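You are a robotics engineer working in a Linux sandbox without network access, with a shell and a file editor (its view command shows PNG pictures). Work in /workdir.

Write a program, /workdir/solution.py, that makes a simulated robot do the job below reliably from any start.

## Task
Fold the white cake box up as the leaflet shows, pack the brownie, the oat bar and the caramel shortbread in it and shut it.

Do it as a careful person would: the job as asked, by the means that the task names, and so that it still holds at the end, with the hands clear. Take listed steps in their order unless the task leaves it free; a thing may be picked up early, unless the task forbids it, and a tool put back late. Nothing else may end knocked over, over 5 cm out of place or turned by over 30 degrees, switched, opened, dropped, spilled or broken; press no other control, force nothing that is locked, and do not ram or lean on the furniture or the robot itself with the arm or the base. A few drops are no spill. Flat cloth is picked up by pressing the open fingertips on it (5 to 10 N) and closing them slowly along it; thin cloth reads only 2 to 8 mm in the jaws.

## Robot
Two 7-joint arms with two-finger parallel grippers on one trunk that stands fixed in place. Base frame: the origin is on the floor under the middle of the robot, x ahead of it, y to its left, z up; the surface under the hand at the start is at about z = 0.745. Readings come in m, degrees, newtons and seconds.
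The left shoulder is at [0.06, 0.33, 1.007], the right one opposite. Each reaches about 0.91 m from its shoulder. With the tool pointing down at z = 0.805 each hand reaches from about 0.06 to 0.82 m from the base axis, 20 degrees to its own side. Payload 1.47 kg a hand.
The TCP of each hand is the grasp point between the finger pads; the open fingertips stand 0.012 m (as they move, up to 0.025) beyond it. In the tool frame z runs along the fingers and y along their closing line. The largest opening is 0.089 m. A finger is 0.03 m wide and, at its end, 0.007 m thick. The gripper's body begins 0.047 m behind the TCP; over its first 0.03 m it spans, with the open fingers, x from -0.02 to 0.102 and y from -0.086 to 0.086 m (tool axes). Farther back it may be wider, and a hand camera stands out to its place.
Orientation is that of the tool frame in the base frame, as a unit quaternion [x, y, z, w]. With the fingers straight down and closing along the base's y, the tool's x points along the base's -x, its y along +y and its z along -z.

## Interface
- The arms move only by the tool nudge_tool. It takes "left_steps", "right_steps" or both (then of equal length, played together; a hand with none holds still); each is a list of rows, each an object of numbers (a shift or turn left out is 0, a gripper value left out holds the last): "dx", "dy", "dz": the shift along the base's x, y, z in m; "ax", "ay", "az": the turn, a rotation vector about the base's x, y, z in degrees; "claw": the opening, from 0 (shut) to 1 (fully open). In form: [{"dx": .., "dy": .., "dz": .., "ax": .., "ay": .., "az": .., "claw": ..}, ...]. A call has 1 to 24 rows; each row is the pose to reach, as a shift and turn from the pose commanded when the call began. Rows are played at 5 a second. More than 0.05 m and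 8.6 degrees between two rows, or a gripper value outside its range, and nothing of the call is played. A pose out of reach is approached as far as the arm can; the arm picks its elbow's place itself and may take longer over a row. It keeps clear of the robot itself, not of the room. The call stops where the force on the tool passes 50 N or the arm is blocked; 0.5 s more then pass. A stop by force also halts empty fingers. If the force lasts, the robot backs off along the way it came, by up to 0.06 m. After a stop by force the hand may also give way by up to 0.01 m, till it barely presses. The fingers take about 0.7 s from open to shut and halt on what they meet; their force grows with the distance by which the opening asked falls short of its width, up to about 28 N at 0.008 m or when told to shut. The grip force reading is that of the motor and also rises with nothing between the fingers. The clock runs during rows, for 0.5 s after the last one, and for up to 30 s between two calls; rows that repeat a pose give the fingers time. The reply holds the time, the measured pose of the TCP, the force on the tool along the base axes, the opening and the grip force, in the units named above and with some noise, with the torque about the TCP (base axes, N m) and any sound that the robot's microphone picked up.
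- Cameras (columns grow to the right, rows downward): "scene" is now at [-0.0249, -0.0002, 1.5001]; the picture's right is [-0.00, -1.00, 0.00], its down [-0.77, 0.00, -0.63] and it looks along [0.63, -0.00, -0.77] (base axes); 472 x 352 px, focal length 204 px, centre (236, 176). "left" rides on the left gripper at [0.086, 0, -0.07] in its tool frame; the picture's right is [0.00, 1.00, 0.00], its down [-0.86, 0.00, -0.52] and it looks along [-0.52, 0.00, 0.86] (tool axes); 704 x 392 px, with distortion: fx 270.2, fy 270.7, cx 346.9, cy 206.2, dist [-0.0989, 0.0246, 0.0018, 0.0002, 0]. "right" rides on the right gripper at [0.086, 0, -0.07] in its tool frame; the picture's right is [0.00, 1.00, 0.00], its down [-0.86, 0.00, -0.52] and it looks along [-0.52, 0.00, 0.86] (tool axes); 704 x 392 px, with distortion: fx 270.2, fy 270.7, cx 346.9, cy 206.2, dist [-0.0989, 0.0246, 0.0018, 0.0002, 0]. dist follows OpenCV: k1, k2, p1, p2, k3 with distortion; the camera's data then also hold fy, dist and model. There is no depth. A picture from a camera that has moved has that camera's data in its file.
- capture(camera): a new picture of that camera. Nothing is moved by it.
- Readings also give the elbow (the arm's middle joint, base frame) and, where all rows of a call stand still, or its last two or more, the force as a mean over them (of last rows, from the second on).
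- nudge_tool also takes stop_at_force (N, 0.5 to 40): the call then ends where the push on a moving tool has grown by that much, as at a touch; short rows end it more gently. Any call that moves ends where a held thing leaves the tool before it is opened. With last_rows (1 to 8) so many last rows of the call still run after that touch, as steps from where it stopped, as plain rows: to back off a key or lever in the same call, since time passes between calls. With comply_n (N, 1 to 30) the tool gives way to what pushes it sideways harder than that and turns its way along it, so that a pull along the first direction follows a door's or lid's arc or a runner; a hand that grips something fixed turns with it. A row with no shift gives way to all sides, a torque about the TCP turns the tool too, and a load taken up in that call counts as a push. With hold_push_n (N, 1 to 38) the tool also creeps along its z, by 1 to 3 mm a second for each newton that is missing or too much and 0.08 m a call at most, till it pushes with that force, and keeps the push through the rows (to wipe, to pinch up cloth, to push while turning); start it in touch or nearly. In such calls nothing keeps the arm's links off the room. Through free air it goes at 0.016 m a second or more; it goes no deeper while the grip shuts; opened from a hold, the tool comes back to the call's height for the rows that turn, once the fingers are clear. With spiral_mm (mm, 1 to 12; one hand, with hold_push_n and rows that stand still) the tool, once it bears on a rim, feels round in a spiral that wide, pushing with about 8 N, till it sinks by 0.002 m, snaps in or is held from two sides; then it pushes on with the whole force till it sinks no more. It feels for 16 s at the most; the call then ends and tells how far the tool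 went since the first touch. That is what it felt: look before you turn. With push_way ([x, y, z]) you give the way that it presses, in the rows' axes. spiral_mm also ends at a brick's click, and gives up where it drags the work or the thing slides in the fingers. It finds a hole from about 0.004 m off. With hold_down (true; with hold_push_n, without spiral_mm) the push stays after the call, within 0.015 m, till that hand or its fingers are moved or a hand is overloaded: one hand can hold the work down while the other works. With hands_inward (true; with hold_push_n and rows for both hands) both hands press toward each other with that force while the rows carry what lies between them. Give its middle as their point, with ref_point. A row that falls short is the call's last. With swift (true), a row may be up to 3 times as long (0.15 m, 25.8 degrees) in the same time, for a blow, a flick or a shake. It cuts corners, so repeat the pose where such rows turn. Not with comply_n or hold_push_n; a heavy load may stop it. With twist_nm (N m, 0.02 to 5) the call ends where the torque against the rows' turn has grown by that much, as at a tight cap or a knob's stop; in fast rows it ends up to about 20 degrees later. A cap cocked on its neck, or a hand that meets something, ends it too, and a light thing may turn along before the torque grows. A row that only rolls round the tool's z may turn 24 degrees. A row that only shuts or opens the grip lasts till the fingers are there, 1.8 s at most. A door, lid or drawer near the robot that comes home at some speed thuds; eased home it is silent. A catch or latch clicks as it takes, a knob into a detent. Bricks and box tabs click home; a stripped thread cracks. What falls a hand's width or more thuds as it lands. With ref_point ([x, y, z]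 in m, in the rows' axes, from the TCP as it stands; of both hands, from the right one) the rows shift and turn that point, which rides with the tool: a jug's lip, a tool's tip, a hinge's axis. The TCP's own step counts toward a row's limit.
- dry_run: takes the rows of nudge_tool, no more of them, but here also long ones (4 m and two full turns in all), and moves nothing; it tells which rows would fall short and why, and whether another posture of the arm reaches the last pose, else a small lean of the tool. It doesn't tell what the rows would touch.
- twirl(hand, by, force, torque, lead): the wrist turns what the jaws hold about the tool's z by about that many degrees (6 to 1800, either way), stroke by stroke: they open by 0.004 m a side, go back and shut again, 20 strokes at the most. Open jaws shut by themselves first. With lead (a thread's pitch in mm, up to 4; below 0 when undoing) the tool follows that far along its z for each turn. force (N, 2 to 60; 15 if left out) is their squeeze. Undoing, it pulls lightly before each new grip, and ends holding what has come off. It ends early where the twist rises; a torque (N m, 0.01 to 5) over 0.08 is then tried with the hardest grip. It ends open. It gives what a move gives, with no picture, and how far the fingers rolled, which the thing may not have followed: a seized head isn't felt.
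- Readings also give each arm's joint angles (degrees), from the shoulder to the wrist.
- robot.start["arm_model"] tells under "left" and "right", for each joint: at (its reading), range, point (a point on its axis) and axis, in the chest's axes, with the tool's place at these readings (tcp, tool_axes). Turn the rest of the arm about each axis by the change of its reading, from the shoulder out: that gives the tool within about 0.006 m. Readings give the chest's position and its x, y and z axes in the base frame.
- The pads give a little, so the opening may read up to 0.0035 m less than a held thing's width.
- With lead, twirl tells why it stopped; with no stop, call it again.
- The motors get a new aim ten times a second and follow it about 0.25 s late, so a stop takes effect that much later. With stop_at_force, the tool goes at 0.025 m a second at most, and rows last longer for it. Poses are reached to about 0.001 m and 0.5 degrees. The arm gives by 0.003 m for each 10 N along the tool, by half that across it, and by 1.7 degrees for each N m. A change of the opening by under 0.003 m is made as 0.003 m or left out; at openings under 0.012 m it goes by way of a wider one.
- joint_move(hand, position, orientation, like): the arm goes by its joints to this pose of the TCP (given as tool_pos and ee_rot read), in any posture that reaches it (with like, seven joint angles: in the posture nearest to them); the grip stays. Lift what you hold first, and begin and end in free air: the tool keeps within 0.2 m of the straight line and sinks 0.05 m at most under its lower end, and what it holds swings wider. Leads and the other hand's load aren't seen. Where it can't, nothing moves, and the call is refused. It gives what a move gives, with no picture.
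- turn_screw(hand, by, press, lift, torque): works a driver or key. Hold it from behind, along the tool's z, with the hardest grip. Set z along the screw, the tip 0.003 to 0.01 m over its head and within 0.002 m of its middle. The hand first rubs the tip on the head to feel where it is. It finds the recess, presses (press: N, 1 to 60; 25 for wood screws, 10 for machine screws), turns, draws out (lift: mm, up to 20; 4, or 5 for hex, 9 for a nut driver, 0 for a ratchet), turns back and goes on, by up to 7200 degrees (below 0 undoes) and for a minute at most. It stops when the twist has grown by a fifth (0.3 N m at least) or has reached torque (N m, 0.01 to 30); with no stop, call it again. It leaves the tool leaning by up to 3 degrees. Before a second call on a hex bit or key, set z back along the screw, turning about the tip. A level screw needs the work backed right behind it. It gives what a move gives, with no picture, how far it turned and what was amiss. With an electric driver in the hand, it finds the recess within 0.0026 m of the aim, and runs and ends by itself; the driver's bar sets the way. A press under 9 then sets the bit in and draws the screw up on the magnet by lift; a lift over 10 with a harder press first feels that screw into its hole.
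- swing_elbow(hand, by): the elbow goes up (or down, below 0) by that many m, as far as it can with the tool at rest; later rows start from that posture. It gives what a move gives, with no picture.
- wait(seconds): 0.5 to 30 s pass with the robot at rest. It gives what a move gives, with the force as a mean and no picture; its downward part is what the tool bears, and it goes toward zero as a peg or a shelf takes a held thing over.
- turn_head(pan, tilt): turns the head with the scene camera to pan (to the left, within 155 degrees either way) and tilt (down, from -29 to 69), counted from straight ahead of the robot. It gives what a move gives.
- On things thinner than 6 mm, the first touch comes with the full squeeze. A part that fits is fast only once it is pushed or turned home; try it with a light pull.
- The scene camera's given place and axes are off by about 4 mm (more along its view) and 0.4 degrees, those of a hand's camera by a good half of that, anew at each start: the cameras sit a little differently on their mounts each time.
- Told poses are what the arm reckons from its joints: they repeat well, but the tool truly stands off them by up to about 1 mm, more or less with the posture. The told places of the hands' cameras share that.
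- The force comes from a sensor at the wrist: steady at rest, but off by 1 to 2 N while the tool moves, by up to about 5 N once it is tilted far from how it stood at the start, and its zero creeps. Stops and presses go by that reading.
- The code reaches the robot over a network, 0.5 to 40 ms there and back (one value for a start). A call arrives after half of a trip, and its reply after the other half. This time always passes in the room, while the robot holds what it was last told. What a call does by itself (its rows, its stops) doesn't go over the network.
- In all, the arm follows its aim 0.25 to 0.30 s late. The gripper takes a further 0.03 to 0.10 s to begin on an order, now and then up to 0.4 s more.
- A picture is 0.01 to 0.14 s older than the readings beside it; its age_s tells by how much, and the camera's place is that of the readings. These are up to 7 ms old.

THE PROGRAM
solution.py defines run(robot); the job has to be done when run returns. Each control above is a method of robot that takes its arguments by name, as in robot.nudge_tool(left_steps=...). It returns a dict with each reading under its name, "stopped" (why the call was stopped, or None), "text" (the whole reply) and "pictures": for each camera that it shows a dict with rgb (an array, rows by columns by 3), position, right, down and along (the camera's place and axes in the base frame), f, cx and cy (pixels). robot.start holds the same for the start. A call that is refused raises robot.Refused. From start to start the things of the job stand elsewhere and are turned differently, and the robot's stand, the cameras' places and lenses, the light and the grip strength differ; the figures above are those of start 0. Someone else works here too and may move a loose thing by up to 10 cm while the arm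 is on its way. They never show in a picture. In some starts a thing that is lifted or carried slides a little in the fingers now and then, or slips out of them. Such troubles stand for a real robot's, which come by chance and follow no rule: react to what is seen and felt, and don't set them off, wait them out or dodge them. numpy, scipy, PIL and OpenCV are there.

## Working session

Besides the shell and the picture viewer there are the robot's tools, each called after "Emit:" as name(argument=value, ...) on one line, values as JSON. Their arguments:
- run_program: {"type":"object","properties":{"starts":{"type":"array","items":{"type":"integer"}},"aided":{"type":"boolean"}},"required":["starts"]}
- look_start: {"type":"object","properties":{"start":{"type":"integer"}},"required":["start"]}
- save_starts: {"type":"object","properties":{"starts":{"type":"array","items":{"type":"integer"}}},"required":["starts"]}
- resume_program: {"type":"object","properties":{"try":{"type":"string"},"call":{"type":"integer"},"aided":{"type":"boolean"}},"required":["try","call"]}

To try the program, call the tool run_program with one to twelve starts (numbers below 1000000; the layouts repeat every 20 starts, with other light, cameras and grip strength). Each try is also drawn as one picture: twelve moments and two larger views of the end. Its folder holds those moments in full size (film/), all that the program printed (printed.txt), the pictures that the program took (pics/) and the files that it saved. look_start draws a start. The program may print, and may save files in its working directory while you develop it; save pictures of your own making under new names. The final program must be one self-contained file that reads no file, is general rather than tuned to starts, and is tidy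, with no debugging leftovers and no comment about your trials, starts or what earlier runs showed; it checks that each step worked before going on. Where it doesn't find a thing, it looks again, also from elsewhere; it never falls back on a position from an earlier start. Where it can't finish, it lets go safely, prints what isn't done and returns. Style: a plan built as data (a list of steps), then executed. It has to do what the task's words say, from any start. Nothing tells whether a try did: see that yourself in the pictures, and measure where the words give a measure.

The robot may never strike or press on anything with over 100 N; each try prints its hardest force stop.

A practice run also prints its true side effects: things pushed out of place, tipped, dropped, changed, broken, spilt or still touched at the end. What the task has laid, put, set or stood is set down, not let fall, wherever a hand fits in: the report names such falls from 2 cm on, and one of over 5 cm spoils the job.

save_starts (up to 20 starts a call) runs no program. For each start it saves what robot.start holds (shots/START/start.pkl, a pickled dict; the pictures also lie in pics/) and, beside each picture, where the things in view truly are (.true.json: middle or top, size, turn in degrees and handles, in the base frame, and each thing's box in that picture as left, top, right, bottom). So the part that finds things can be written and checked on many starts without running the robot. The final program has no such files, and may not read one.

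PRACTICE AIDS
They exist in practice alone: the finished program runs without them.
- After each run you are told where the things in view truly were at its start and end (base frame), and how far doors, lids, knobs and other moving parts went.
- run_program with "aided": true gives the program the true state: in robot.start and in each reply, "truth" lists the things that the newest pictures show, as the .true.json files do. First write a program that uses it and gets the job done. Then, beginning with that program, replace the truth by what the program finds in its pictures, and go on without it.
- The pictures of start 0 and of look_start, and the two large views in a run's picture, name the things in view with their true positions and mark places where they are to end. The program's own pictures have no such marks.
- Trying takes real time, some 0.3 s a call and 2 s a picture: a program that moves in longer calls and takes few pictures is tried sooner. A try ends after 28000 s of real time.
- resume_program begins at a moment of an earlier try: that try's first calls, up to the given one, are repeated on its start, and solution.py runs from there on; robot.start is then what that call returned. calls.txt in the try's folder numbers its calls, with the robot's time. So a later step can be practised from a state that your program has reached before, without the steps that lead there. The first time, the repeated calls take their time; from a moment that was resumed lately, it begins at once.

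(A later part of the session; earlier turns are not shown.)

```bash
cd /workdir && cat src/d_table* src/e_cakes* src/f_arms*
```

```text
# ---------------------------------------------------------------- room on the table

class Table:
    """A map of the table: its near edge, how far each place is from other things, and its colour in the last view."""

    CELL, CORNER = 4.0, np.array([160.0, -520.0])

    def __init__(self, views, box):
        x, y = np.meshgrid(np.arange(200), np.arange(320), indexing="ij")
        cells = np.stack([x, y], -1) * self.CELL + self.CORNER
        points = np.dstack([cells, np.full(x.shape, TABLE)])
        card = np.zeros(x.shape, np.uint8)
        for panel in PANELS.values():
            outline = place(np.column_stack([panel.outline, np.zeros(len(panel.outline))]), *(box[k] for k in POSE))
            cv2.fillPoly(card, [self.cell(outline)[:, ::-1].astype(np.int32)], 1)
        seen, other = np.zeros((2, *x.shape))
        edges = []
        for view in views:
            shown, rgb = view.shows(points), view.sample(view.rgb, view.pixels(points))
            if (shown & (card > 0)).sum() < 200:
                continue
            red, _, blue = cv2.split(rgb / np.median(rgb[shown & (card > 0)], axis=0))
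            wood = (blue < 0.78 * red) & (red > 0.2)
            self.colour = np.median(rgb[shown & wood], axis=0)
            seen, other = seen + shown, other + (shown & ~wood)
            if view.eye[0] > 420:
                top = cv2.morphologyEx((shown & wood).astype(np.uint8), cv2.MORPH_OPEN, np.ones((3, 3)))
                first, column = top.argmax(0), np.arange(top.shape[1])
                edges += list(first[(first > 3) & shown[first - 3, column] & (card[first - 3, column] == 0)])
        if len(edges) < 20:
            raise Trouble("the table's edge is not in sight")
        self.edge = self.CORNER[0] + self.CELL * (np.median(edges) - 0.5)
        taken = (other > 0.45 * seen) & (cv2.dilate(card, np.ones((5, 5))) == 0) & (cells[..., 0] > self.edge + 25)
        taken = cv2.morphologyEx(taken.astype(np.uint8), cv2.MORPH_OPEN, np.ones((5, 5)))
        self.room = cv2.distanceTransform(1 - taken, cv2.DIST_L2, 5) * self.CELL

    def cell(self, points):
        return np.clip(np.rint((points[..., :2] - self.CORNER) / self.CELL).astype(int), 0, (199, 319))

    def crowding(self, footprint, pose):
        """How far a footprint in the box frame intrudes on a margin round the other things."""
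        i, j = self.cell(place(footprint, *pose)).T
        return np.maximum(16 - self.room[i, j], 0).max()

    def best_place(self, footprint):
        """The place nearest to the arms' liking at which the footprint is free and the base well on the table."""
        def cost(pose):
            near_side_at_edge = abs(pose[0] - 140 - self.edge) < 14
            return 50 * self.crowding(footprint, pose) + 60 * near_side_at_edge + np.hypot(pose[0] - 475, pose[1] - 150)

        return min(((x, y, 0.0) for x in np.arange(self.edge + 102, 600, 4) for y in np.arange(110, 300, 4)), key=cost)

    def way(self, start, goal):
        """Poses that slide the flat blank from start to goal clear of the other things."""
        def poses(via):
            corners = np.array([start, np.add(start, (*via, 0)), goal])
            return np.concatenate([np.linspace(a, b, 12)[1:] for a, b in zip(corners, corners[1:])])

        def cost(via):
            off_table = sum(max(self.edge + 30 - place(SLIDE_POINTS, *pose)[:, 0].min(), 0) for pose in poses(via))
            return 5 * (off_table + sum(self.crowding(FLAT_PRINT, pose) for pose in poses(via))) + np.hypot(*via)

        return poses(min(((dx, dy) for dx in range(-60, 61, 20) for dy in range(0, 101, 20)), key=cost))


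def patch(x0, x1, y0, y1):
    return np.array([(x, y, 0) for x in np.linspace(x0, x1, 12) for y in np.linspace(y0, y1, 12)])


SLIDE_POINTS = np.array([(0, 117, 0), (0, -117, 0)])
FLAT_PRINT = np.column_stack([RIM_POINT, np.zeros(len(RIM_POINT))])[RIM_CUT]
FOLDING_PRINT = np.vstack([FLAT_PRINT, patch(140, 222, -5, 45), patch(-10, 10, -232, -200)])
CLOSING_PRINT = np.vstack([patch(-100, 100, -125, 0), patch(-140, 165, 0, 380)])


# ---------------------------------------------------------------- the cakes

Cake = namedtuple("Cake", "length width height squeeze slot yaw")
CAKES = {"brownie": Cake(55, 55, 24, 6.3, (-40, 26), 0),
         "oat bar": Cake(85, 45, 22, 2.7, (18, -30), 0),
         "caramel shortbread": Cake(72, 42, 22, 2.0, (30, 38), 90)}
SLATE = 8.0

# The evidence for each stuff: weights of log red / green, blue / green and green (all against the table's), speckle and one.
STUFFS = {"brownie": (16.4, 67.5, -9.5, 35.7, -12.6),
          "oat bar": (22.8, -70.2, 6.7, 34.2, 14.9),
          "caramel shortbread": (74.0, 18.6, 7.5, -75.3, 12.7),
          "biscuit": (15.4, -66.7, -1.3, 100.8, 8.4),
          "slate": (-104.8, 86.3, -11.4, -0.6, -43.2),
          "wood": (21.1, -39.9, 7.6, -83.7, 19.8),
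          "card": (-44.8, 4.4, 0.5, -11.0, 0.0)}
LOOK_ALIKE = {"brownie": ("caramel shortbread", 0.6), "oat bar": ("wood", 0.4), "caramel shortbread": ("brownie", 0.6)}


def later(name):
    return list(CAKES)[list(CAKES).index(name) + 1:]


def stuffs(view, wood):
    """For each stuff a picture of how likely each pixel is to show it."""
    soft = cv2.GaussianBlur(view.rgb, (0, 0), 0.7) + 3
    matt = cv2.morphologyEx(soft, cv2.MORPH_OPEN, np.ones((7, 7)))
    red, green, blue = cv2.split(np.log(matt / (wood + 3)))
    speckle = cv2.GaussianBlur(np.log(soft / matt)[..., 1], (0, 0), 3)
    signs = np.dstack([red - green, blue - green, green, speckle, np.ones_like(green)])
    return dict(zip(STUFFS, softmax([signs @ np.float32(weights) for weights in STUFFS.values()], axis=0)))


def square(middle, reach, cell, z=0.0):
    offsets = np.arange(-int(reach / cell), int(reach / cell) + 1) * cell
    return np.stack(np.meshgrid(offsets + middle[0], offsets + middle[1], [z], indexing="ij"), -1)[:, :, 0]


def gaps(points, x, y, yaw, length, width):
    """How far points lie outside a rectangle on the table."""
    return (np.abs(turn("z", -yaw).apply(points - (x, y, 0))[:, :2]) - (length / 2, width / 2)).max(1)


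def match_cake(view, likely, name, bottoms, cell, yaws):
    """The best score and place (x, y, bottom, yaw) for a cake's footprint on a grid of points."""
    kind, tops, (alike, share) = CAKES[name], bottoms + UP * CAKES[name].height, LOOK_ALIKE[name]
    above = view.sample(likely[name] + share * likely[alike] + likely["biscuit"] / 2, view.pixels(tops))
    below = view.sample(1 - likely["slate"] - likely["card"] - 0.6 * likely["wood"], view.pixels(bottoms)) + ~view.shows(bottoms)
    solid = (2 * np.minimum(above, below) - 1) * view.shows(tops)
    best = (-1.0, None)
    for yaw in yaws:
        local = square((0, 0), 58, cell) @ turn("z", yaw).as_matrix()
        outside = (np.abs(local[..., :2]) - (kind.length / 2, kind.width / 2)).max(-1)
        inside = np.clip(0.5 - outside / cell, 0, 1)
        ring = np.clip(0.5 - (outside - 7) / cell, 0, 1) - inside
        scores = cv2.filter2D(solid, -1, 0.65 * inside / inside.sum() - 0.35 * ring / ring.sum(), borderType=cv2.BORDER_CONSTANT)
        if scores.max() > best[0]:
            best = scores.max(), np.r_[bottoms[np.unravel_index(scores.argmax(), scores.shape)], yaw]
    return best


def find_cake(view, likely, name, middle, reach, edge):
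    """The best score and place for a cake within reach of a point and beyond the table's edge."""
    cells = square(middle, reach + 50, 3, TABLE + 5)
    _, rough = match_cake(view, likely, name, cells[cells[:, 0, 0] > edge], 3, range(0, 180, 6))
    around = square(rough, 60, 2, TABLE + 5).reshape(-1, 3)
    around = around[None, np.abs(gaps(around, *rough[[0, 1, 3]], *CAKES[name][:2]) - 10) < 5]
    slate, wood, card = ((view.sample(likely[ground], view.pixels(around)) * view.shows(around)).sum()
                         for ground in ("slate", "wood", "card"))
    bottom = TABLE + (CARD if card > slate + wood else np.interp(slate / (slate + wood + 1e-9), (0.1, 0.45), (CARD, SLATE)))
    return match_cake(view, likely, name, square(rough, 65, 1, bottom), 1, rough[3] + np.arange(-7, 8))


# ---------------------------------------------------------------- the arms

OPEN = 88.9
SHOULDER = {"left": np.array([60.0, 330.0, 1007.0]), "right": np.array([60.0, -330.0, 1007.0])}
Aim = namedtuple("Aim", "position rotation width")


def tip_reach(width):
    """How far the fingertips stand beyond the TCP at this opening."""
    return np.sqrt(55.0 ** 2 - (width / 2 - 9) ** 2) - 29.9


def between(a, b, share):
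    turned = Rotation.from_rotvec((b.rotation * a.rotation.inv()).as_rotvec() * share)
    return Aim(a.position + (b.position - a.position) * share, turned * a.rotation, a.width + (b.width - a.width) * share)


def shifted(pose, shift):
    return pose._replace(position=pose.position + shift)


def azimuth(vector):
    return np.degrees(np.arctan2(vector[1], vector[0]))


def lean_and_roll(hand, pose, wrist=0.0):
    """A pose's lean from fingers down (a rotation vector), and its camera's way, in the turn that the wrist is in."""
    along = pose.rotation.apply(UP)
    lean = unit(np.cross(-UP, along) + 1e-9) * np.arccos(np.clip(-along[2], -1, 1))
    camera = (Rotation.from_rotvec(-lean) * pose.rotation).apply([1, 0, 0])
    expected = azimuth(pose.position - SHOULDER[hand]) + wrist
    return lean, expected + (azimuth(camera) - expected + 180) % 360 - 180


def stretch(hand, pose):
    """How far the arm has to reach for a pose; 640 is its length."""
    along = pose.rotation.apply(UP)
    wrist = pose.position - 246.8 * along - SHOULDER[hand]
    height = wrist @ along
    return np.hypot(height, np.linalg.norm(wrist - height * along) - 76)


def give(hand, pose, force):
    """How far an aim has to lie beyond a pose for the tool to push there with this force."""
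    toward = (SHOULDER[hand] - pose.position) * (1, 1, 0) / 600
    return force * np.array([0.58, 0.58, 0.25 + 0.5 * toward @ toward]) - 0.3 * (force[2] * toward + (force @ toward) * UP)


def in_rows(start, stages, step):
    """Stages (each an aim for every hand that moves) with others put between them, close enough for rows."""
    rows = []
    for a, b in zip([start] + stages, stages):
        count = int(max(max(np.linalg.norm(b[hand].position - a[hand].position) / step,
                            np.degrees((b[hand].rotation * a[hand].rotation.inv()).magnitude()) / 7.4) for hand in b) - 1e-6) + 1
        rows += [{hand: between(a[hand], b[hand], (i + 1) / count) for hand in b} for i in range(count)]
    return rows


def too_short(note):
    gaps = np.array(re.findall(r"short by ([\d.]+) m and ([\d.]+) deg", note), float)
    return not len(gaps) or (gaps > [0.004, 4]).any()


class Arms:
    """The robot's controls in terms of absolute aims."""

    def __init__(self, robot):
        self.robot, self.reply, self.clicks = robot, robot.start, 0
        self.aims = {hand: self.measured(hand) for hand in HANDS}

    def call(self, control, **arguments):
        try:
            self.reply = getattr(self.robot, control)(**arguments)
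        except self.robot.Refused as refusal:
            raise Trouble(f"the robot refused a move: {refusal}") from None
        self.clicks += self.reply["text"].partition("heard:")[2].partition("\n")[0].count("click")
        return self.reply["stopped"]

    def measured(self, hand):
        return Aim(np.array(self.reply[hand + "_tool_pos"]) * 1000, Rotation.from_quat(self.reply[hand + "_ee_rot"]),
                   self.reply[hand + "_gripper_width"] * 1000)

    def settle(self, hand):
        """Take the measured pose for the commanded one."""
        self.aims[hand] = self.measured(hand)._replace(width=self.aims[hand].width)

    def holding(self):
        return self.reply["right_grasp_force"] > 0.6

    def rows(self, hand, path):
        start = self.aims[hand]
        return [dict(zip(("dx", "dy", "dz", "ax", "ay", "az", "claw"), map(float, (
            *(pose.position - start.position) / 1000, *(pose.rotation * start.rotation.inv()).as_rotvec(degrees=True),
            np.clip(pose.width / OPEN, 0, 1))))) for pose in path]

    def move(self, ways, step=35.0, carrying=False, **options):
        """Take hands together through equally many aims, step mm a row. True if a touch or a lost load ended it."""
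        stages = [dict(zip(ways, goals)) for goals in zip(*ways.values())]
        while stages:
            stages = in_rows({hand: self.aims[hand] for hand in ways}, stages, step)
            path = [dict(self.aims)] + stages[:24]
            stopped = self.call("nudge_tool", **{hand + "_steps": self.rows(hand, [stage[hand] for stage in path[1:]])
                                                 for hand in ways}, **options) or ""
            short = re.search(r"as far as the arm can: row (\d+).*", self.reply["text"])
            ended = short or re.search(r"row (\d+)", stopped)
            row = int(ended[1]) if ended else len(path) - 1
            touched, slipped = "as much as was asked" in stopped, "left the tool" in stopped
            for hand in ways:
                self.aims[hand] = path[row][hand]
                if touched:
                    a, b = path[row - 1][hand], path[row][hand]
                    way = b.position - a.position
                    share = (self.measured(hand).position - a.position) @ way / max(way @ way, 1e-9)
                    self.aims[hand] = between(a, b, np.clip(share, -4, 1))
                elif stopped or short:
                    self.settle(hand)
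            for hand in HANDS:
                held = self.aims[hand]
                given = np.linalg.norm(held.position - self.measured(hand).position)
                if given > 5 + np.linalg.norm(self.reply[hand + "_force"]) or stopped and not touched:
                    self.settle(hand)
                    if slipped and given > 3:
                        self.go(hand, [held], 5)
            if short and too_short(short[0]):
                raise Trouble("a pose is out of reach")
            if touched or slipped and carrying and not self.holding():
                return True
            if stopped and not slipped:
                raise Trouble(stopped)
            stages = stages[row - slipped:]
        return False

    def go(self, hand, way, step=35.0, **options):
        return self.move({hand: way}, step, **options)

    def grip(self, hand, *widths):
        self.go(hand, [self.aims[hand]._replace(width=width) for width in widths])

    def travel(self, hand, *goals, **options):
        """Go through free air, rolling the way round that does not turn the camera past the shoulder."""
        way, wrist = [self.aims[hand]], self.reply[hand + "_joint angles"][6] * (1 if hand == "left" else -1)
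        for goal in goals:
            start = way[-1]
            (lean0, roll0), (lean1, roll1) = lean_and_roll(hand, start, wrist), lean_and_roll(hand, goal)
            wrist = 0.0
            for share in np.linspace(0, 1, int(abs(roll1 - roll0) / 60) + 2)[1:]:
                rotation = Rotation.from_rotvec(lean0 + (lean1 - lean0) * share) * down(roll0 + (roll1 - roll0) * share)
                way.append(between(start, goal, share)._replace(rotation=rotation))
        return self.go(hand, way[1:], **options)

    def jump(self, hand, goal, like):
        """Go by the joints to the posture nearest to like."""
        stopped = self.call("joint_move", hand=hand, position=(goal.position / 1000).tolist(),
                            orientation=goal.rotation.as_quat().tolist(), like=like)
        self.settle(hand)
        if stopped:
            raise Trouble(stopped)
        self.aims[hand] = goal._replace(width=self.aims[hand].width)

    def unwind(self):
        """Turn the right arm's first joint back toward the hand where it has wound round."""
        pose = self.aims["right"]
        way = azimuth(pose.position - SHOULDER["right"])
        if abs(self.reply["right_joint angles"][0] - way) > 42:
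            self.jump("right", pose, [way, 8, 0, 118, 0, 50, way - lean_and_roll("right", pose)[1]])

    def press(self, hand, force):
        """Push on what the tool touches with this force, and keep pushing."""
        for _ in range(5):
            missing = np.add(force, self.reply[hand + "_force"])
            if np.linalg.norm(missing) < 2:
                return
            self.go(hand, [shifted(self.aims[hand], give(hand, self.aims[hand], missing))], 3)

    def ease_off(self, hand, height):
        """End a press and rise."""
        slack = self.aims[hand]._replace(position=self.measured(hand).position)
        self.go(hand, [between(self.aims[hand], slack, share) for share in (0.3, 0.6, 0.8, 1)]
                + [shifted(slack, UP * z) for z in (4, height)])

    def balls(self, camera):
        """Balls that cover what a camera sees of the hands and forearms."""
        balls = []
        for hand in HANDS:
            position, rotation, width = self.measured(hand)
            own = [((x, side * (width / 2 + y), tip_reach(width) - z), radius) for side in (-1, 1) for x, y, z, radius in
                   ((-8, 3, 6, 11), (8, 3, 6, 11), (0, 6, 22, 19), (0, 12, 42, 22), (0, 20, 62, 24))]
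            if camera != hand:
                own += [((0, 0, -90), 55), ((0, 0, -150), 50), ((0, 0, -210), 50), ((86, 0, -65), 28), ((60, 0, -110), 25)]
            balls += [(position + rotation.apply(centre), radius) for centre, radius in own]
            if camera == "scene":
                wrist, elbow = position - 270 * rotation.apply(UP), np.array(self.reply[hand + "_elbow"]) * 1000
                balls += [(centre, 62) for centre in np.linspace(wrist, elbow, 7)]
        return balls
```

```bash
cd /workdir && cat src/g_job* src/i_pack* src/j_shut* src/k_plan*
```

```text
# ---------------------------------------------------------------- what the robot knows of the job

CAMERAS = ("left", "right", "scene")
MID_TABLE = {"x": 500.0, "y": 120.0, "yaw": 0.0}
Pin = namedtuple("Pin", "hand point rotation force")


class Job(Arms):
    """The arms together with the box's pose and folds, as last seen."""

    def __init__(self, robot):
        super().__init__(robot)
        self.box = {**MID_TABLE, **dict.fromkeys(PANELS, 0.0)}
        self.mounts = {camera: np.zeros(6) for camera in CAMERAS}
        self.table = self.work_place = self.pinned = self.vacated = None
        self.cakes = {}

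    @property
    def pose(self):
        return np.array([self.box[k] for k in POSE])

    def at(self, point, rotation, width=0.0, offset=(0, 0, 0), pose=None):
        """The aim that puts the fingertips, or a tool point so far from them, at a point of the box frame."""
        pose = self.pose if pose is None else pose
        rotation = turn("z", pose[2]) * rotation
        return Aim(place(point, *pose) - rotation.apply(np.add(offset, UP * tip_reach(width))), rotation, width)

    def local(self, point):
        return turn("z", -self.box["yaw"]).apply(point - place([0, 0, 0], *self.pose))

    def tip(self, hand, offset=(0, 0, 0)):
        position, rotation, width = self.measured(hand)
        return self.local(position + rotation.apply(np.add(offset, UP * tip_reach(width))))

    def force(self, hand):
        return turn("z", -self.box["yaw"]).apply(self.reply[hand + "_force"])

    def views(self, *cameras):
        return [View(camera, self.robot.capture(camera=camera)["pictures"][camera], self.balls(camera), self.mounts[camera])
                for camera in cameras]

    def find_blank(self, views):
        """Seek the flat blank all over the table, and learn from it how the cameras sit. Tells whether it is found."""
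        rough = search(views, {**self.box, **MID_TABLE}, 290, 70, 14)
        best = max((adjust(views, box, LOOSE) for box in rough), key=lambda box: merit(views, box))
        self.box = adjust(views, best, LOOSE, self.mounts)
        return borne_out(views, self.box) and borne_out(views[-2:], self.box)

    def look(self, folds=(), or_unmoved=False):
        """See how the box stands now. These folds have moved and should be near the angles given, or else where they were."""
        views, expected = self.views(*CAMERAS), {**self.box, **dict(folds)}
        found = fit(views, expected, folds)
        if or_unmoved:
            found = max(found, fit(views, self.box, folds), key=lambda box: merit(views, box) - 0.25 * min(
                sum(abs(box[name] - likely[name]) for name in folds) for likely in (expected, self.box)))
        if not borne_out(views, found):
            others = [fit(views, box, folds) for box in search(views, expected, 132, 30)]
            found = max([found] + others, key=lambda box: merit(views, box) + 10 * (box is found))
        if not borne_out(views, found, folds, 0.55):
            raise Trouble("the box is not seen as it should be")
        self.box = found

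    def look_for(self, name, middle, reach, least=0.38):
        """Seek a cake, and those to be packed later, round a point with the right hand's camera. Tells whether it is found."""
        view, = self.views("right")
        likely = stuffs(view, self.table.colour)
        scores = {}
        for sought in (name, *later(name)):
            scores[sought], found = find_cake(view, likely, sought, middle, reach, self.table.edge)
            if scores[sought] > (least if sought == name else 0.5):
                self.cakes[sought] = found
        return scores[name] > least

    def pin(self, pin, lean=(0, 0)):
        """Hold the base down with a shut hand that leans with a force that meets a push to come."""
        force = turn("z", self.box["yaw"]).apply([*lean, -pin.force])
        if self.pinned is pin:
            self.press(pin.hand, force)
            return self.look()
        self.unpin()
        for _ in range(3):
            self.travel(pin.hand, self.at([*pin.point, 100], pin.rotation))
            self.look()
            self.go(pin.hand, [self.at([*pin.point, z], pin.rotation) for z in (100, 70)])
            touching = self.at([*pin.point, CARD + 15 * abs(pin.rotation.as_matrix()[2, 0])], pin.rotation)
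            if not self.go(pin.hand, [touching], 5, stop_at_force=8):
                self.pinned = pin
                self.press(pin.hand, force)
                self.look()
                if np.linalg.norm(self.tip(pin.hand)[:2] - pin.point) < 12:
                    return
            self.pinned = None
            self.ease_off(pin.hand, 100)
        raise Trouble("the base cannot be held down")

    def unpin(self):
        if self.pinned:
            hand, self.pinned = self.pinned.hand, None
            self.ease_off(hand, 100)

    def let_go(self):
        """Open what is gripped and draw both hands back along their fingers, the one that holds down last."""
        hands = sorted(HANDS, key=lambda hand: bool(self.pinned) and self.pinned.hand == hand)
        self.pinned = None
        for hand, low in zip(hands * 2, (240, 240, 90, 90)):
            self.settle(hand)
            if self.tip(hand)[2] < low:
                self.draw_back(hand)

    def draw_back(self, hand):
        with suppress(Trouble):
            width = self.measured(hand).width
            if hand == "right" and self.cakes and width > 35 and self.holding():
                self.go(hand, [shifted(self.aims[hand], UP * (8 - self.tip(hand)[2]))], 5, stop_at_force=5)
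            if width > 2:
                self.grip(hand, *np.minimum(width + np.array([6, 12, 20]), OPEN))
            back = shifted(self.aims[hand], -90 * self.aims[hand].rotation.apply(UP))
            self.go(hand, [back, shifted(back, UP * 30)], 10)
        self.settle(hand)
# ---------------------------------------------------------------- packing

Grip = namedtuple("Grip", "size play shift lean twist")
VANTAGES = [Aim(np.array([x, y, 985.0]), turn("y", -lean) * down(0), OPEN)
            for x, y, lean in ((600, -200, 26), (520, -200, 0), (560, 30, 12), (700, -260, 30))]


def on_cake(cake, grip, width, height=0.0):
    """The aim that holds a cake at a place (x, y, bottom, yaw), with the fingertips 7 mm above its bottom."""
    heading = turn("z", cake[3] + grip.twist)
    rotation = heading * turn("y", -grip.lean) * down(0)
    tips = cake[:3] + heading.apply([grip.shift, 0, 7 + 15 * cs(grip.lean)[1] + height])
    return Aim(tips - rotation.apply(UP * tip_reach(grip.size)), rotation, width)


def in_box(job, name, y=None, bottom=CARD):
    """A cake's place in the box, or a place on its way there."""
    (x, slot_y), yaw = CAKES[name].slot, CAKES[name].yaw
    return np.r_[place((x, slot_y if y is None else y, bottom), *job.pose), job.box["yaw"] + yaw]


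def clearance(job, name, points):
    """How far each point lies from the nearest other cake."""
    return np.min([np.full(len(points), 500.0)] + [gaps(points, *at[[0, 1, 3]], *CAKES[other][:2])
                                                   for other, at in job.cakes.items() if other != name], axis=0)


def seek_cake(job, name):
    job.travel("right", shifted(job.aims["right"], UP * max(900 - job.aims["right"].position[2], 0)))
    for least, vantage in product((0.55, 0.4), VANTAGES):
        job.travel("right", vantage)
        job.unwind()
        if job.look_for(name, (620, -50), 350, least):
            return
    raise Trouble(f"the {name} is not found")


def usable(job, name, grip):
    """Whether the fingers have room for a grip and the arm reaches it."""
    cake = job.cakes[name]
    tips, knuckles = (place(patch(grip.shift - 16, grip.shift + 16, -half, half), *cake[:2], cake[3] + grip.twist)
                      for half in grip.size / 2 + grip.play + np.array([9, 16]))
    inside = gaps(knuckles, *job.pose, 173, 173) < 0
    return ((inside.all() or not inside.any()) and clearance(job, name, tips).min() > 0
            and all(stretch("right", on_cake(cake, grip, 0, height)) < 632 for height in (0, 70)))


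def choose_grip(job, name, across):
    """The roomiest, most central and most upright grip across one of these sizes that is usable, or None."""
    kind, cake = CAKES[name], job.cakes[name]
    away = azimuth(cake[:2] - SHOULDER["right"][:2])
    twists = sorted((0, 90, 180, 270), key=lambda twist: -cs(cake[3] + twist - away)[0])
    grips = (Grip(kind.length if twist % 180 else kind.width, play, shift, lean, twist)
             for play, shift, lean, twist in product((8, 4.5), (0, 12, -12), (0, 8, 16, 22, 30), twists))
    return next((grip for grip in grips if grip.size in across and usable(job, name, grip)), None)


def detour(job, name, grip, start, goal):
    """The place by way of which a cake is best carried so that it does not pass over the others."""
    def cost(via):
        legs = [(np.linspace(a[:3], b[:3], 20), np.linalg.norm((a - b)[:2])) for a, b in ((start, via), (via, goal))]
        return sum(length * (1 + np.maximum(60 - clearance(job, name, points), 0).mean() / 4) for points, length in legs)

    vias = [start + (*far * cs(way), 0, 0) for far in (50, 100, 150) for way in range(0, 360, 20)]
    return min([start] + [via for via in vias if via[0] > job.table.edge + 70 and job.local(via[:3])[1] < -165
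                          and stretch("right", on_cake(via, grip, 0)) < 632], key=cost)


def carry(job, name, grip, places, step, **options):
    """Take the held cake through places."""
    way = [on_cake(cake, grip, job.aims["right"].width) for cake in places]
    ended = job.travel("right", *way, step=step, carrying=True, **options)
    if not job.holding():
        raise Trouble(f"the {name} has slipped out of the fingers")
    if ended:
        raise Trouble(f"the {name} meets something on its way")


def see_again(job, name, cake):
    """A cake's place now, of its like turns in the one nearest to that of an earlier place."""
    if not job.look_for(name, cake, 110):
        raise Trouble(f"the {name} is no longer there")
    now, period = job.cakes[name], 90 if CAKES[name].length == CAKES[name].width else 180
    now[3] = cake[3] + (now[3] - cake[3] + period / 2) % period - period / 2
    return now


def approach(job, name, across):
    """Bring the open fingers down close over a cake, which may be moved meanwhile. Gives its place, the grip and the opening."""
    for _ in range(5):
        aimed, grip = job.cakes[name], choose_grip(job, name, across)
        if not grip:
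            raise Trouble(f"the fingers cannot get at the {name}")
        opening = min(grip.size + 2 * grip.play, OPEN)
        job.travel("right", on_cake(aimed, grip, opening, 70))
        cake = see_again(job, name, aimed)
        if np.linalg.norm(cake - aimed) < 12 and usable(job, name, grip._replace(play=grip.play - 2)):
            job.go("right", [on_cake(cake, grip, opening, 30)])
            if np.linalg.norm((see_again(job, name, cake) - cake)[:2]) < 8:
                job.cakes[name] = cake
                return cake, grip, opening
            job.go("right", [on_cake(cake, grip, opening, 70)])
    raise Trouble(f"the {name} does not lie still")


def pick(job, name, across):
    """Grip a cake lightly and lift it over the others. Gives the grip."""
    cake, grip, opening = approach(job, name, across)
    if job.go("right", [on_cake(cake, grip, opening)], 5, stop_at_force=5):
        raise Trouble(f"the fingers meet something beside the {name}")
    width = grip.size - CAKES[name].squeeze
    for _ in range(3):
        job.grip("right", grip.size + 8, grip.size + 4, grip.size + 4)
        job.grip("right", *[width] * 5)
        force = job.reply["right_grasp_force"]
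        if 1.3 < force < 6:
            carry(job, name, grip, [cake + (0, 0, z, 0) for z in (4, 10, 33)], 10)
            return grip
        width += np.clip((force - 3) / 2, -1.2, 1.5)
    raise Trouble(f"the {name} is not felt between the fingers")


def set_down(job, name, grip, cake):
    carry(job, name, grip, [cake + (0, 0, 32, 0)], 15)
    carry(job, name, grip, [cake - (0, 0, 0.5, 0)], 4, stop_at_force=9)
    job.grip("right", *grip.size + np.array([3, 7, 7]))
    job.go("right", [on_cake(cake, grip, grip.size + 7, 30)], 8)
    job.go("right", [on_cake(cake, grip, grip.size + 16, 90)])
    if not job.look_for(name, cake, 60):
        raise Trouble(f"the {name} is not where it was set down")


def packed(job, name):
    """Whether a cake lies in the box, clear of the lid's flaps and of the places of the cakes to come."""
    kind, cake = CAKES[name], job.cakes[name]
    points = place(patch(-kind.length / 2, kind.length / 2, -kind.width / 2, kind.width / 2), *cake[[0, 1, 3]])
    return gaps(points, *job.pose, 154, 160).max() < 0 and all(
        gaps(points, *in_box(job, other)[[0, 1, 3]], *CAKES[other][:2]).min() > 0 for other in later(name))


def pack(job, name):
    """Take a cake from where it lies and set it down in its place in the box."""
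    kind = CAKES[name]
    seek_cake(job, name)
    job.look()
    if packed(job, name):
        return
    if not choose_grip(job, name, [kind.width]) and job.vacated is not None:
        grip = pick(job, name, [kind.width, min(kind.length, 75)])
        set_down(job, name, grip, np.r_[job.vacated[:3], job.cakes[name][3]])
    grip = pick(job, name, [kind.width])
    origin = job.cakes[name]
    placing = grip._replace(twist=0)
    try:
        if job.local(origin[:3])[1] < -140:
            gate = in_box(job, name, -165, 41)
            carry(job, name, grip, [detour(job, name, grip, origin + (0, 0, 33, 0), gate)], 20)
            carry(job, name, placing, [gate, in_box(job, name, -160, 68)], 20)
        else:
            carry(job, name, grip, [origin + (0, 0, 66, 0)], 20)
        job.look()
        carry(job, name, placing, [in_box(job, name, bottom=68)], 15)
        set_down(job, name, placing, in_box(job, name))
    except Trouble:
        if job.holding():
            job.go("right", [shifted(job.aims["right"], UP * max(85 - job.tip("right")[2], 0))], 15)
            carry(job, name, grip, [origin + (0, 0, 70, 0)], 20)
            set_down(job, name, grip, origin)
        raise
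    if origin[2] == TABLE + SLATE:
        job.vacated = origin
    job.look()
    if not packed(job, name):
        raise Trouble(f"the {name} does not lie in its place")


# ---------------------------------------------------------------- shutting

LID_PUSH = ((20, 14, 155, 14), (32, 18, 125, 24), (45, 22, 90, 33), (57, 25, 65, 42), (68, 27, 45, 46), (80, 28, 40, 48),
            (90, 32, 40, 50), (90, 40, 40, 52), (90, 50, 40, 55), (90, 60, 40, 58), (90, 68, 40, 61))
AJAR = 66.0
BACKSTOP, PUSHER, PRESSER = (turn("x", lean) * down(0) for lean in (55, 62, 25))


def behind_lid(job, wall, lid, up, pitch, gap=0.0):
    crease, along, normal = lid_frame(wall, lid)
    return job.at(crease + along * up - normal * (1.5 + gap), turn("x", pitch - 90) * down(0), 0, (0, 7, 0))


def push_lid_over(job):
    """Push back wall and lid over from behind while the right hand backs the front wall."""
    job.travel("left", job.at((0, 350, 230), turn("x", -50) * down(0)))
    job.travel("right", job.at((0, -130, 100), BACKSTOP))
    job.look()
    job.go("right", [job.at((0, -115, 32), BACKSTOP), job.at((0, -98, 32), BACKSTOP)], 10)
    job.go("left", [job.at((0, 370, 150), turn("x", -70) * down(0)), behind_lid(job, 18, 12, 160, 14, 10)], 20)
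    if job.go("left", [behind_lid(job, *stage) for stage in LID_PUSH], 8, stop_at_force=12):
        raise Trouble("the lid's wings jam")
    job.go("right", [job.at((0, -125, 40), PUSHER), job.at((0, -135, 110), PUSHER)])


def hold_ajar(job, up):
    """Shift the left hand, which bears on the lid so far up it, until the tuck hangs a little higher than the front wall."""
    job.box.update({"back wall": 90, "near back ear": 90, "far back ear": 90, "tuck": min(job.box["tuck"], 50)})
    for _ in range(5):
        job.look({"lid": AJAR})
        excess = job.box["back wall"] + job.box["lid"] - 90 - AJAR
        if -110 / up < excess < 1.5:
            return
        job.go("left", [shifted(job.aims["left"], UP * np.clip(excess * up / 70, -3, 6))], 2)


def tuck_in(job):
    """Bend the tuck in and lower the lid until the front wall holds the tuck."""
    crease, along, _ = lid_frame(job.box["back wall"], job.box["lid"] + 2.3)
    arc = [crease + along * 174 - np.r_[0, polar(angle, 32, 1.5)] for angle in range(-15, 90, 8)]
    job.go("right", [job.at(point, PUSHER) for point in [(0, -135, 130)] + arc], 8)
    job.move({"left": [behind_lid(job, 90, 76, 56, 64)], "right": [job.at((0, -78, 63), PUSHER)]}, 2)
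    job.move({"left": [behind_lid(job, 90, 85, 56, 67)], "right": [job.at((0, -80, 62), PUSHER)]}, 1.5)
    job.go("right", [job.at((0, -86, 63), PUSHER)], 2)
    job.go("right", [job.at((0, -100, 70), PUSHER), job.at((0, -135, 110), PUSHER)], 10)


def press_lid(job):
    """Press the lid's front down. Tells whether it goes home lightly."""
    job.travel("right", job.at((0, -100, 115), PRESSER), job.at((0, -68, 105), PRESSER))
    return not job.go("right", [job.at((0, -68, 55), PRESSER)], 3, stop_at_force=8)


def shut_lid(job):
    """Push the lid over, guide its tuck in behind the front wall and press it down."""
    if job.box["lid"] > 75:
        press_lid(job)
    else:
        push_lid_over(job)
        for up in (40, 14, 14, 14):
            hold_ajar(job, up)
            tuck_in(job)
            if press_lid(job):
                break
            job.go("right", [job.at((0, -72, 120), PRESSER), job.at((0, -150, 130), PUSHER), job.at((0, -145, 110), PUSHER)], 15)
            job.go("left", [behind_lid(job, 90, 64, 56, 60), behind_lid(job, 90, 58, 14, 60)], 3)
        else:
            raise Trouble("the tuck does not go in")
        job.go("left", [shifted(job.aims["left"], (0, 30, 80))], 15)
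    job.go("right", [shifted(job.aims["right"], UP * 7)], 2)
    job.move({"left": [job.at((0, 140, 200), turn("x", -15) * down(0))], "right": [job.at((0, -140, 200), turn("x", 15) * down(0))]})


# ---------------------------------------------------------------- the plan

Step = namedtuple("Step", "name action arguments result", defaults=((), {}))
Angle = namedtuple("Angle", "usual least most", defaults=(-90, 130))
PLAN = [
    Step("find the blank", survey),
    Step("slide the blank to the work place", slide_blank),
    Step("fold the far side up", fold_side, (1,),
         {"far side": Angle(89, 84, 96), "far front ear": Angle(-38), "far back ear": Angle(-38)}),
    Step("fold the near side up", fold_side, (-1,),
         {"near side": Angle(89, 84, 96), "near front ear": Angle(-38), "near back ear": Angle(-38)}),
    Step("fold the near front ear in", fold_ear, (-1, -1), {"near front ear": Angle(85, 81, 100)}),
    Step("fold the far front ear in", fold_ear, (1, -1), {"far front ear": Angle(85, 81, 100)}),
    Step("raise the front wall", raise_front_wall, (),
         {"front wall": Angle(38, 29, 60), "wall top": Angle(4), "inner wall": Angle(27)}),
    Step("roll the front wall over the ears", roll_front_wall, (),
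         {"front wall": Angle(90, 85, 96), "wall top": Angle(80), "inner wall": Angle(100, 90)}),
    Step("slide the box to the packing place", slide_tray),
    Step("fold the near back ear in", fold_ear, (-1, 1), {"near back ear": Angle(86, 84, 100)}),
    Step("fold the far back ear in", fold_ear, (1, 1), {"far back ear": Angle(86, 84, 100)}),
    Step("lift the lid", lift_lid, (), {"lid": Angle(11, 8, 30), "tuck": Angle(1)}),
    Step("raise the back wall", raise_back_wall, (), {"back wall": Angle(28, 18, 50), "lid": Angle(12, 0, 30), "tuck": Angle(0)}),
    Step("fold the far wing", fold_wing, (1,), {"far wing": Angle(91, 85, 100)}),
    Step("fold the near wing", fold_wing, (-1,), {"near wing": Angle(91, 85, 100)}),
    Step("fold the tuck", fold_tuck, (), {"tuck": Angle(49, 38, 70)}),
    Step("pack the brownie", pack, ("brownie",)),
    Step("pack the oat bar", pack, ("oat bar",)),
    Step("pack the caramel shortbread", pack, ("caramel shortbread",)),
    Step("shut the lid", shut_lid, (), {"back wall": Angle(88, 82, 96), "lid": Angle(92, 86, 100)}),
]


def usual(step):
    return {name: angle.usual for name, angle in step.result.items()}


def recover(job, step):
    """Let go, see what has become of the box, if need be from high above, and fetch it back if it has strayed."""
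    job.let_go()
    if not job.table:
        return
    try:
        job.unwind()
        job.look(usual(step), or_unmoved=True)
    except Trouble:
        stand_back(job)
        job.look(usual(step), or_unmoved=True)
    if job.work_place is not None and not job.cakes and np.linalg.norm(astray(job)) > 35:
        stand_back(job)
        drag_box(job)
        stand_back(job)


def faults(job, step, slack):
    return [f"the {name} stands at {job.box[name]:.0f} degrees" for name, angle in step.result.items()
            if not angle.least - slack <= job.box[name] <= angle.most + slack]


def carry_out(job, step):
    """Do a step and check its result, up to five times and less strictly after the first. Tells whether it is done."""
    troubled = False
    for slack in (0, 2, 4, 4, 4):
        try:
            if troubled:
                recover(job, step)
            if not troubled or not step.result or faults(job, step, 0):
                step.action(job, *step.arguments)
                if step.result:
                    job.look(usual(step))
            troubled = False
            if not faults(job, step, slack):
                return True
            print(f"{step.name}: {', '.join(faults(job, step, slack))}")
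        except Trouble as trouble:
            troubled = True
            print(f"{step.name}: {trouble}")
    return False


def run(robot):
    job = Job(robot)
    for number, step in enumerate(PLAN):
        if not carry_out(job, step):
            job.let_go()
            print("Not done:", "; ".join(step.name for step in PLAN[number:]))
            return
    print("The cakes are packed and the box is shut.")
```

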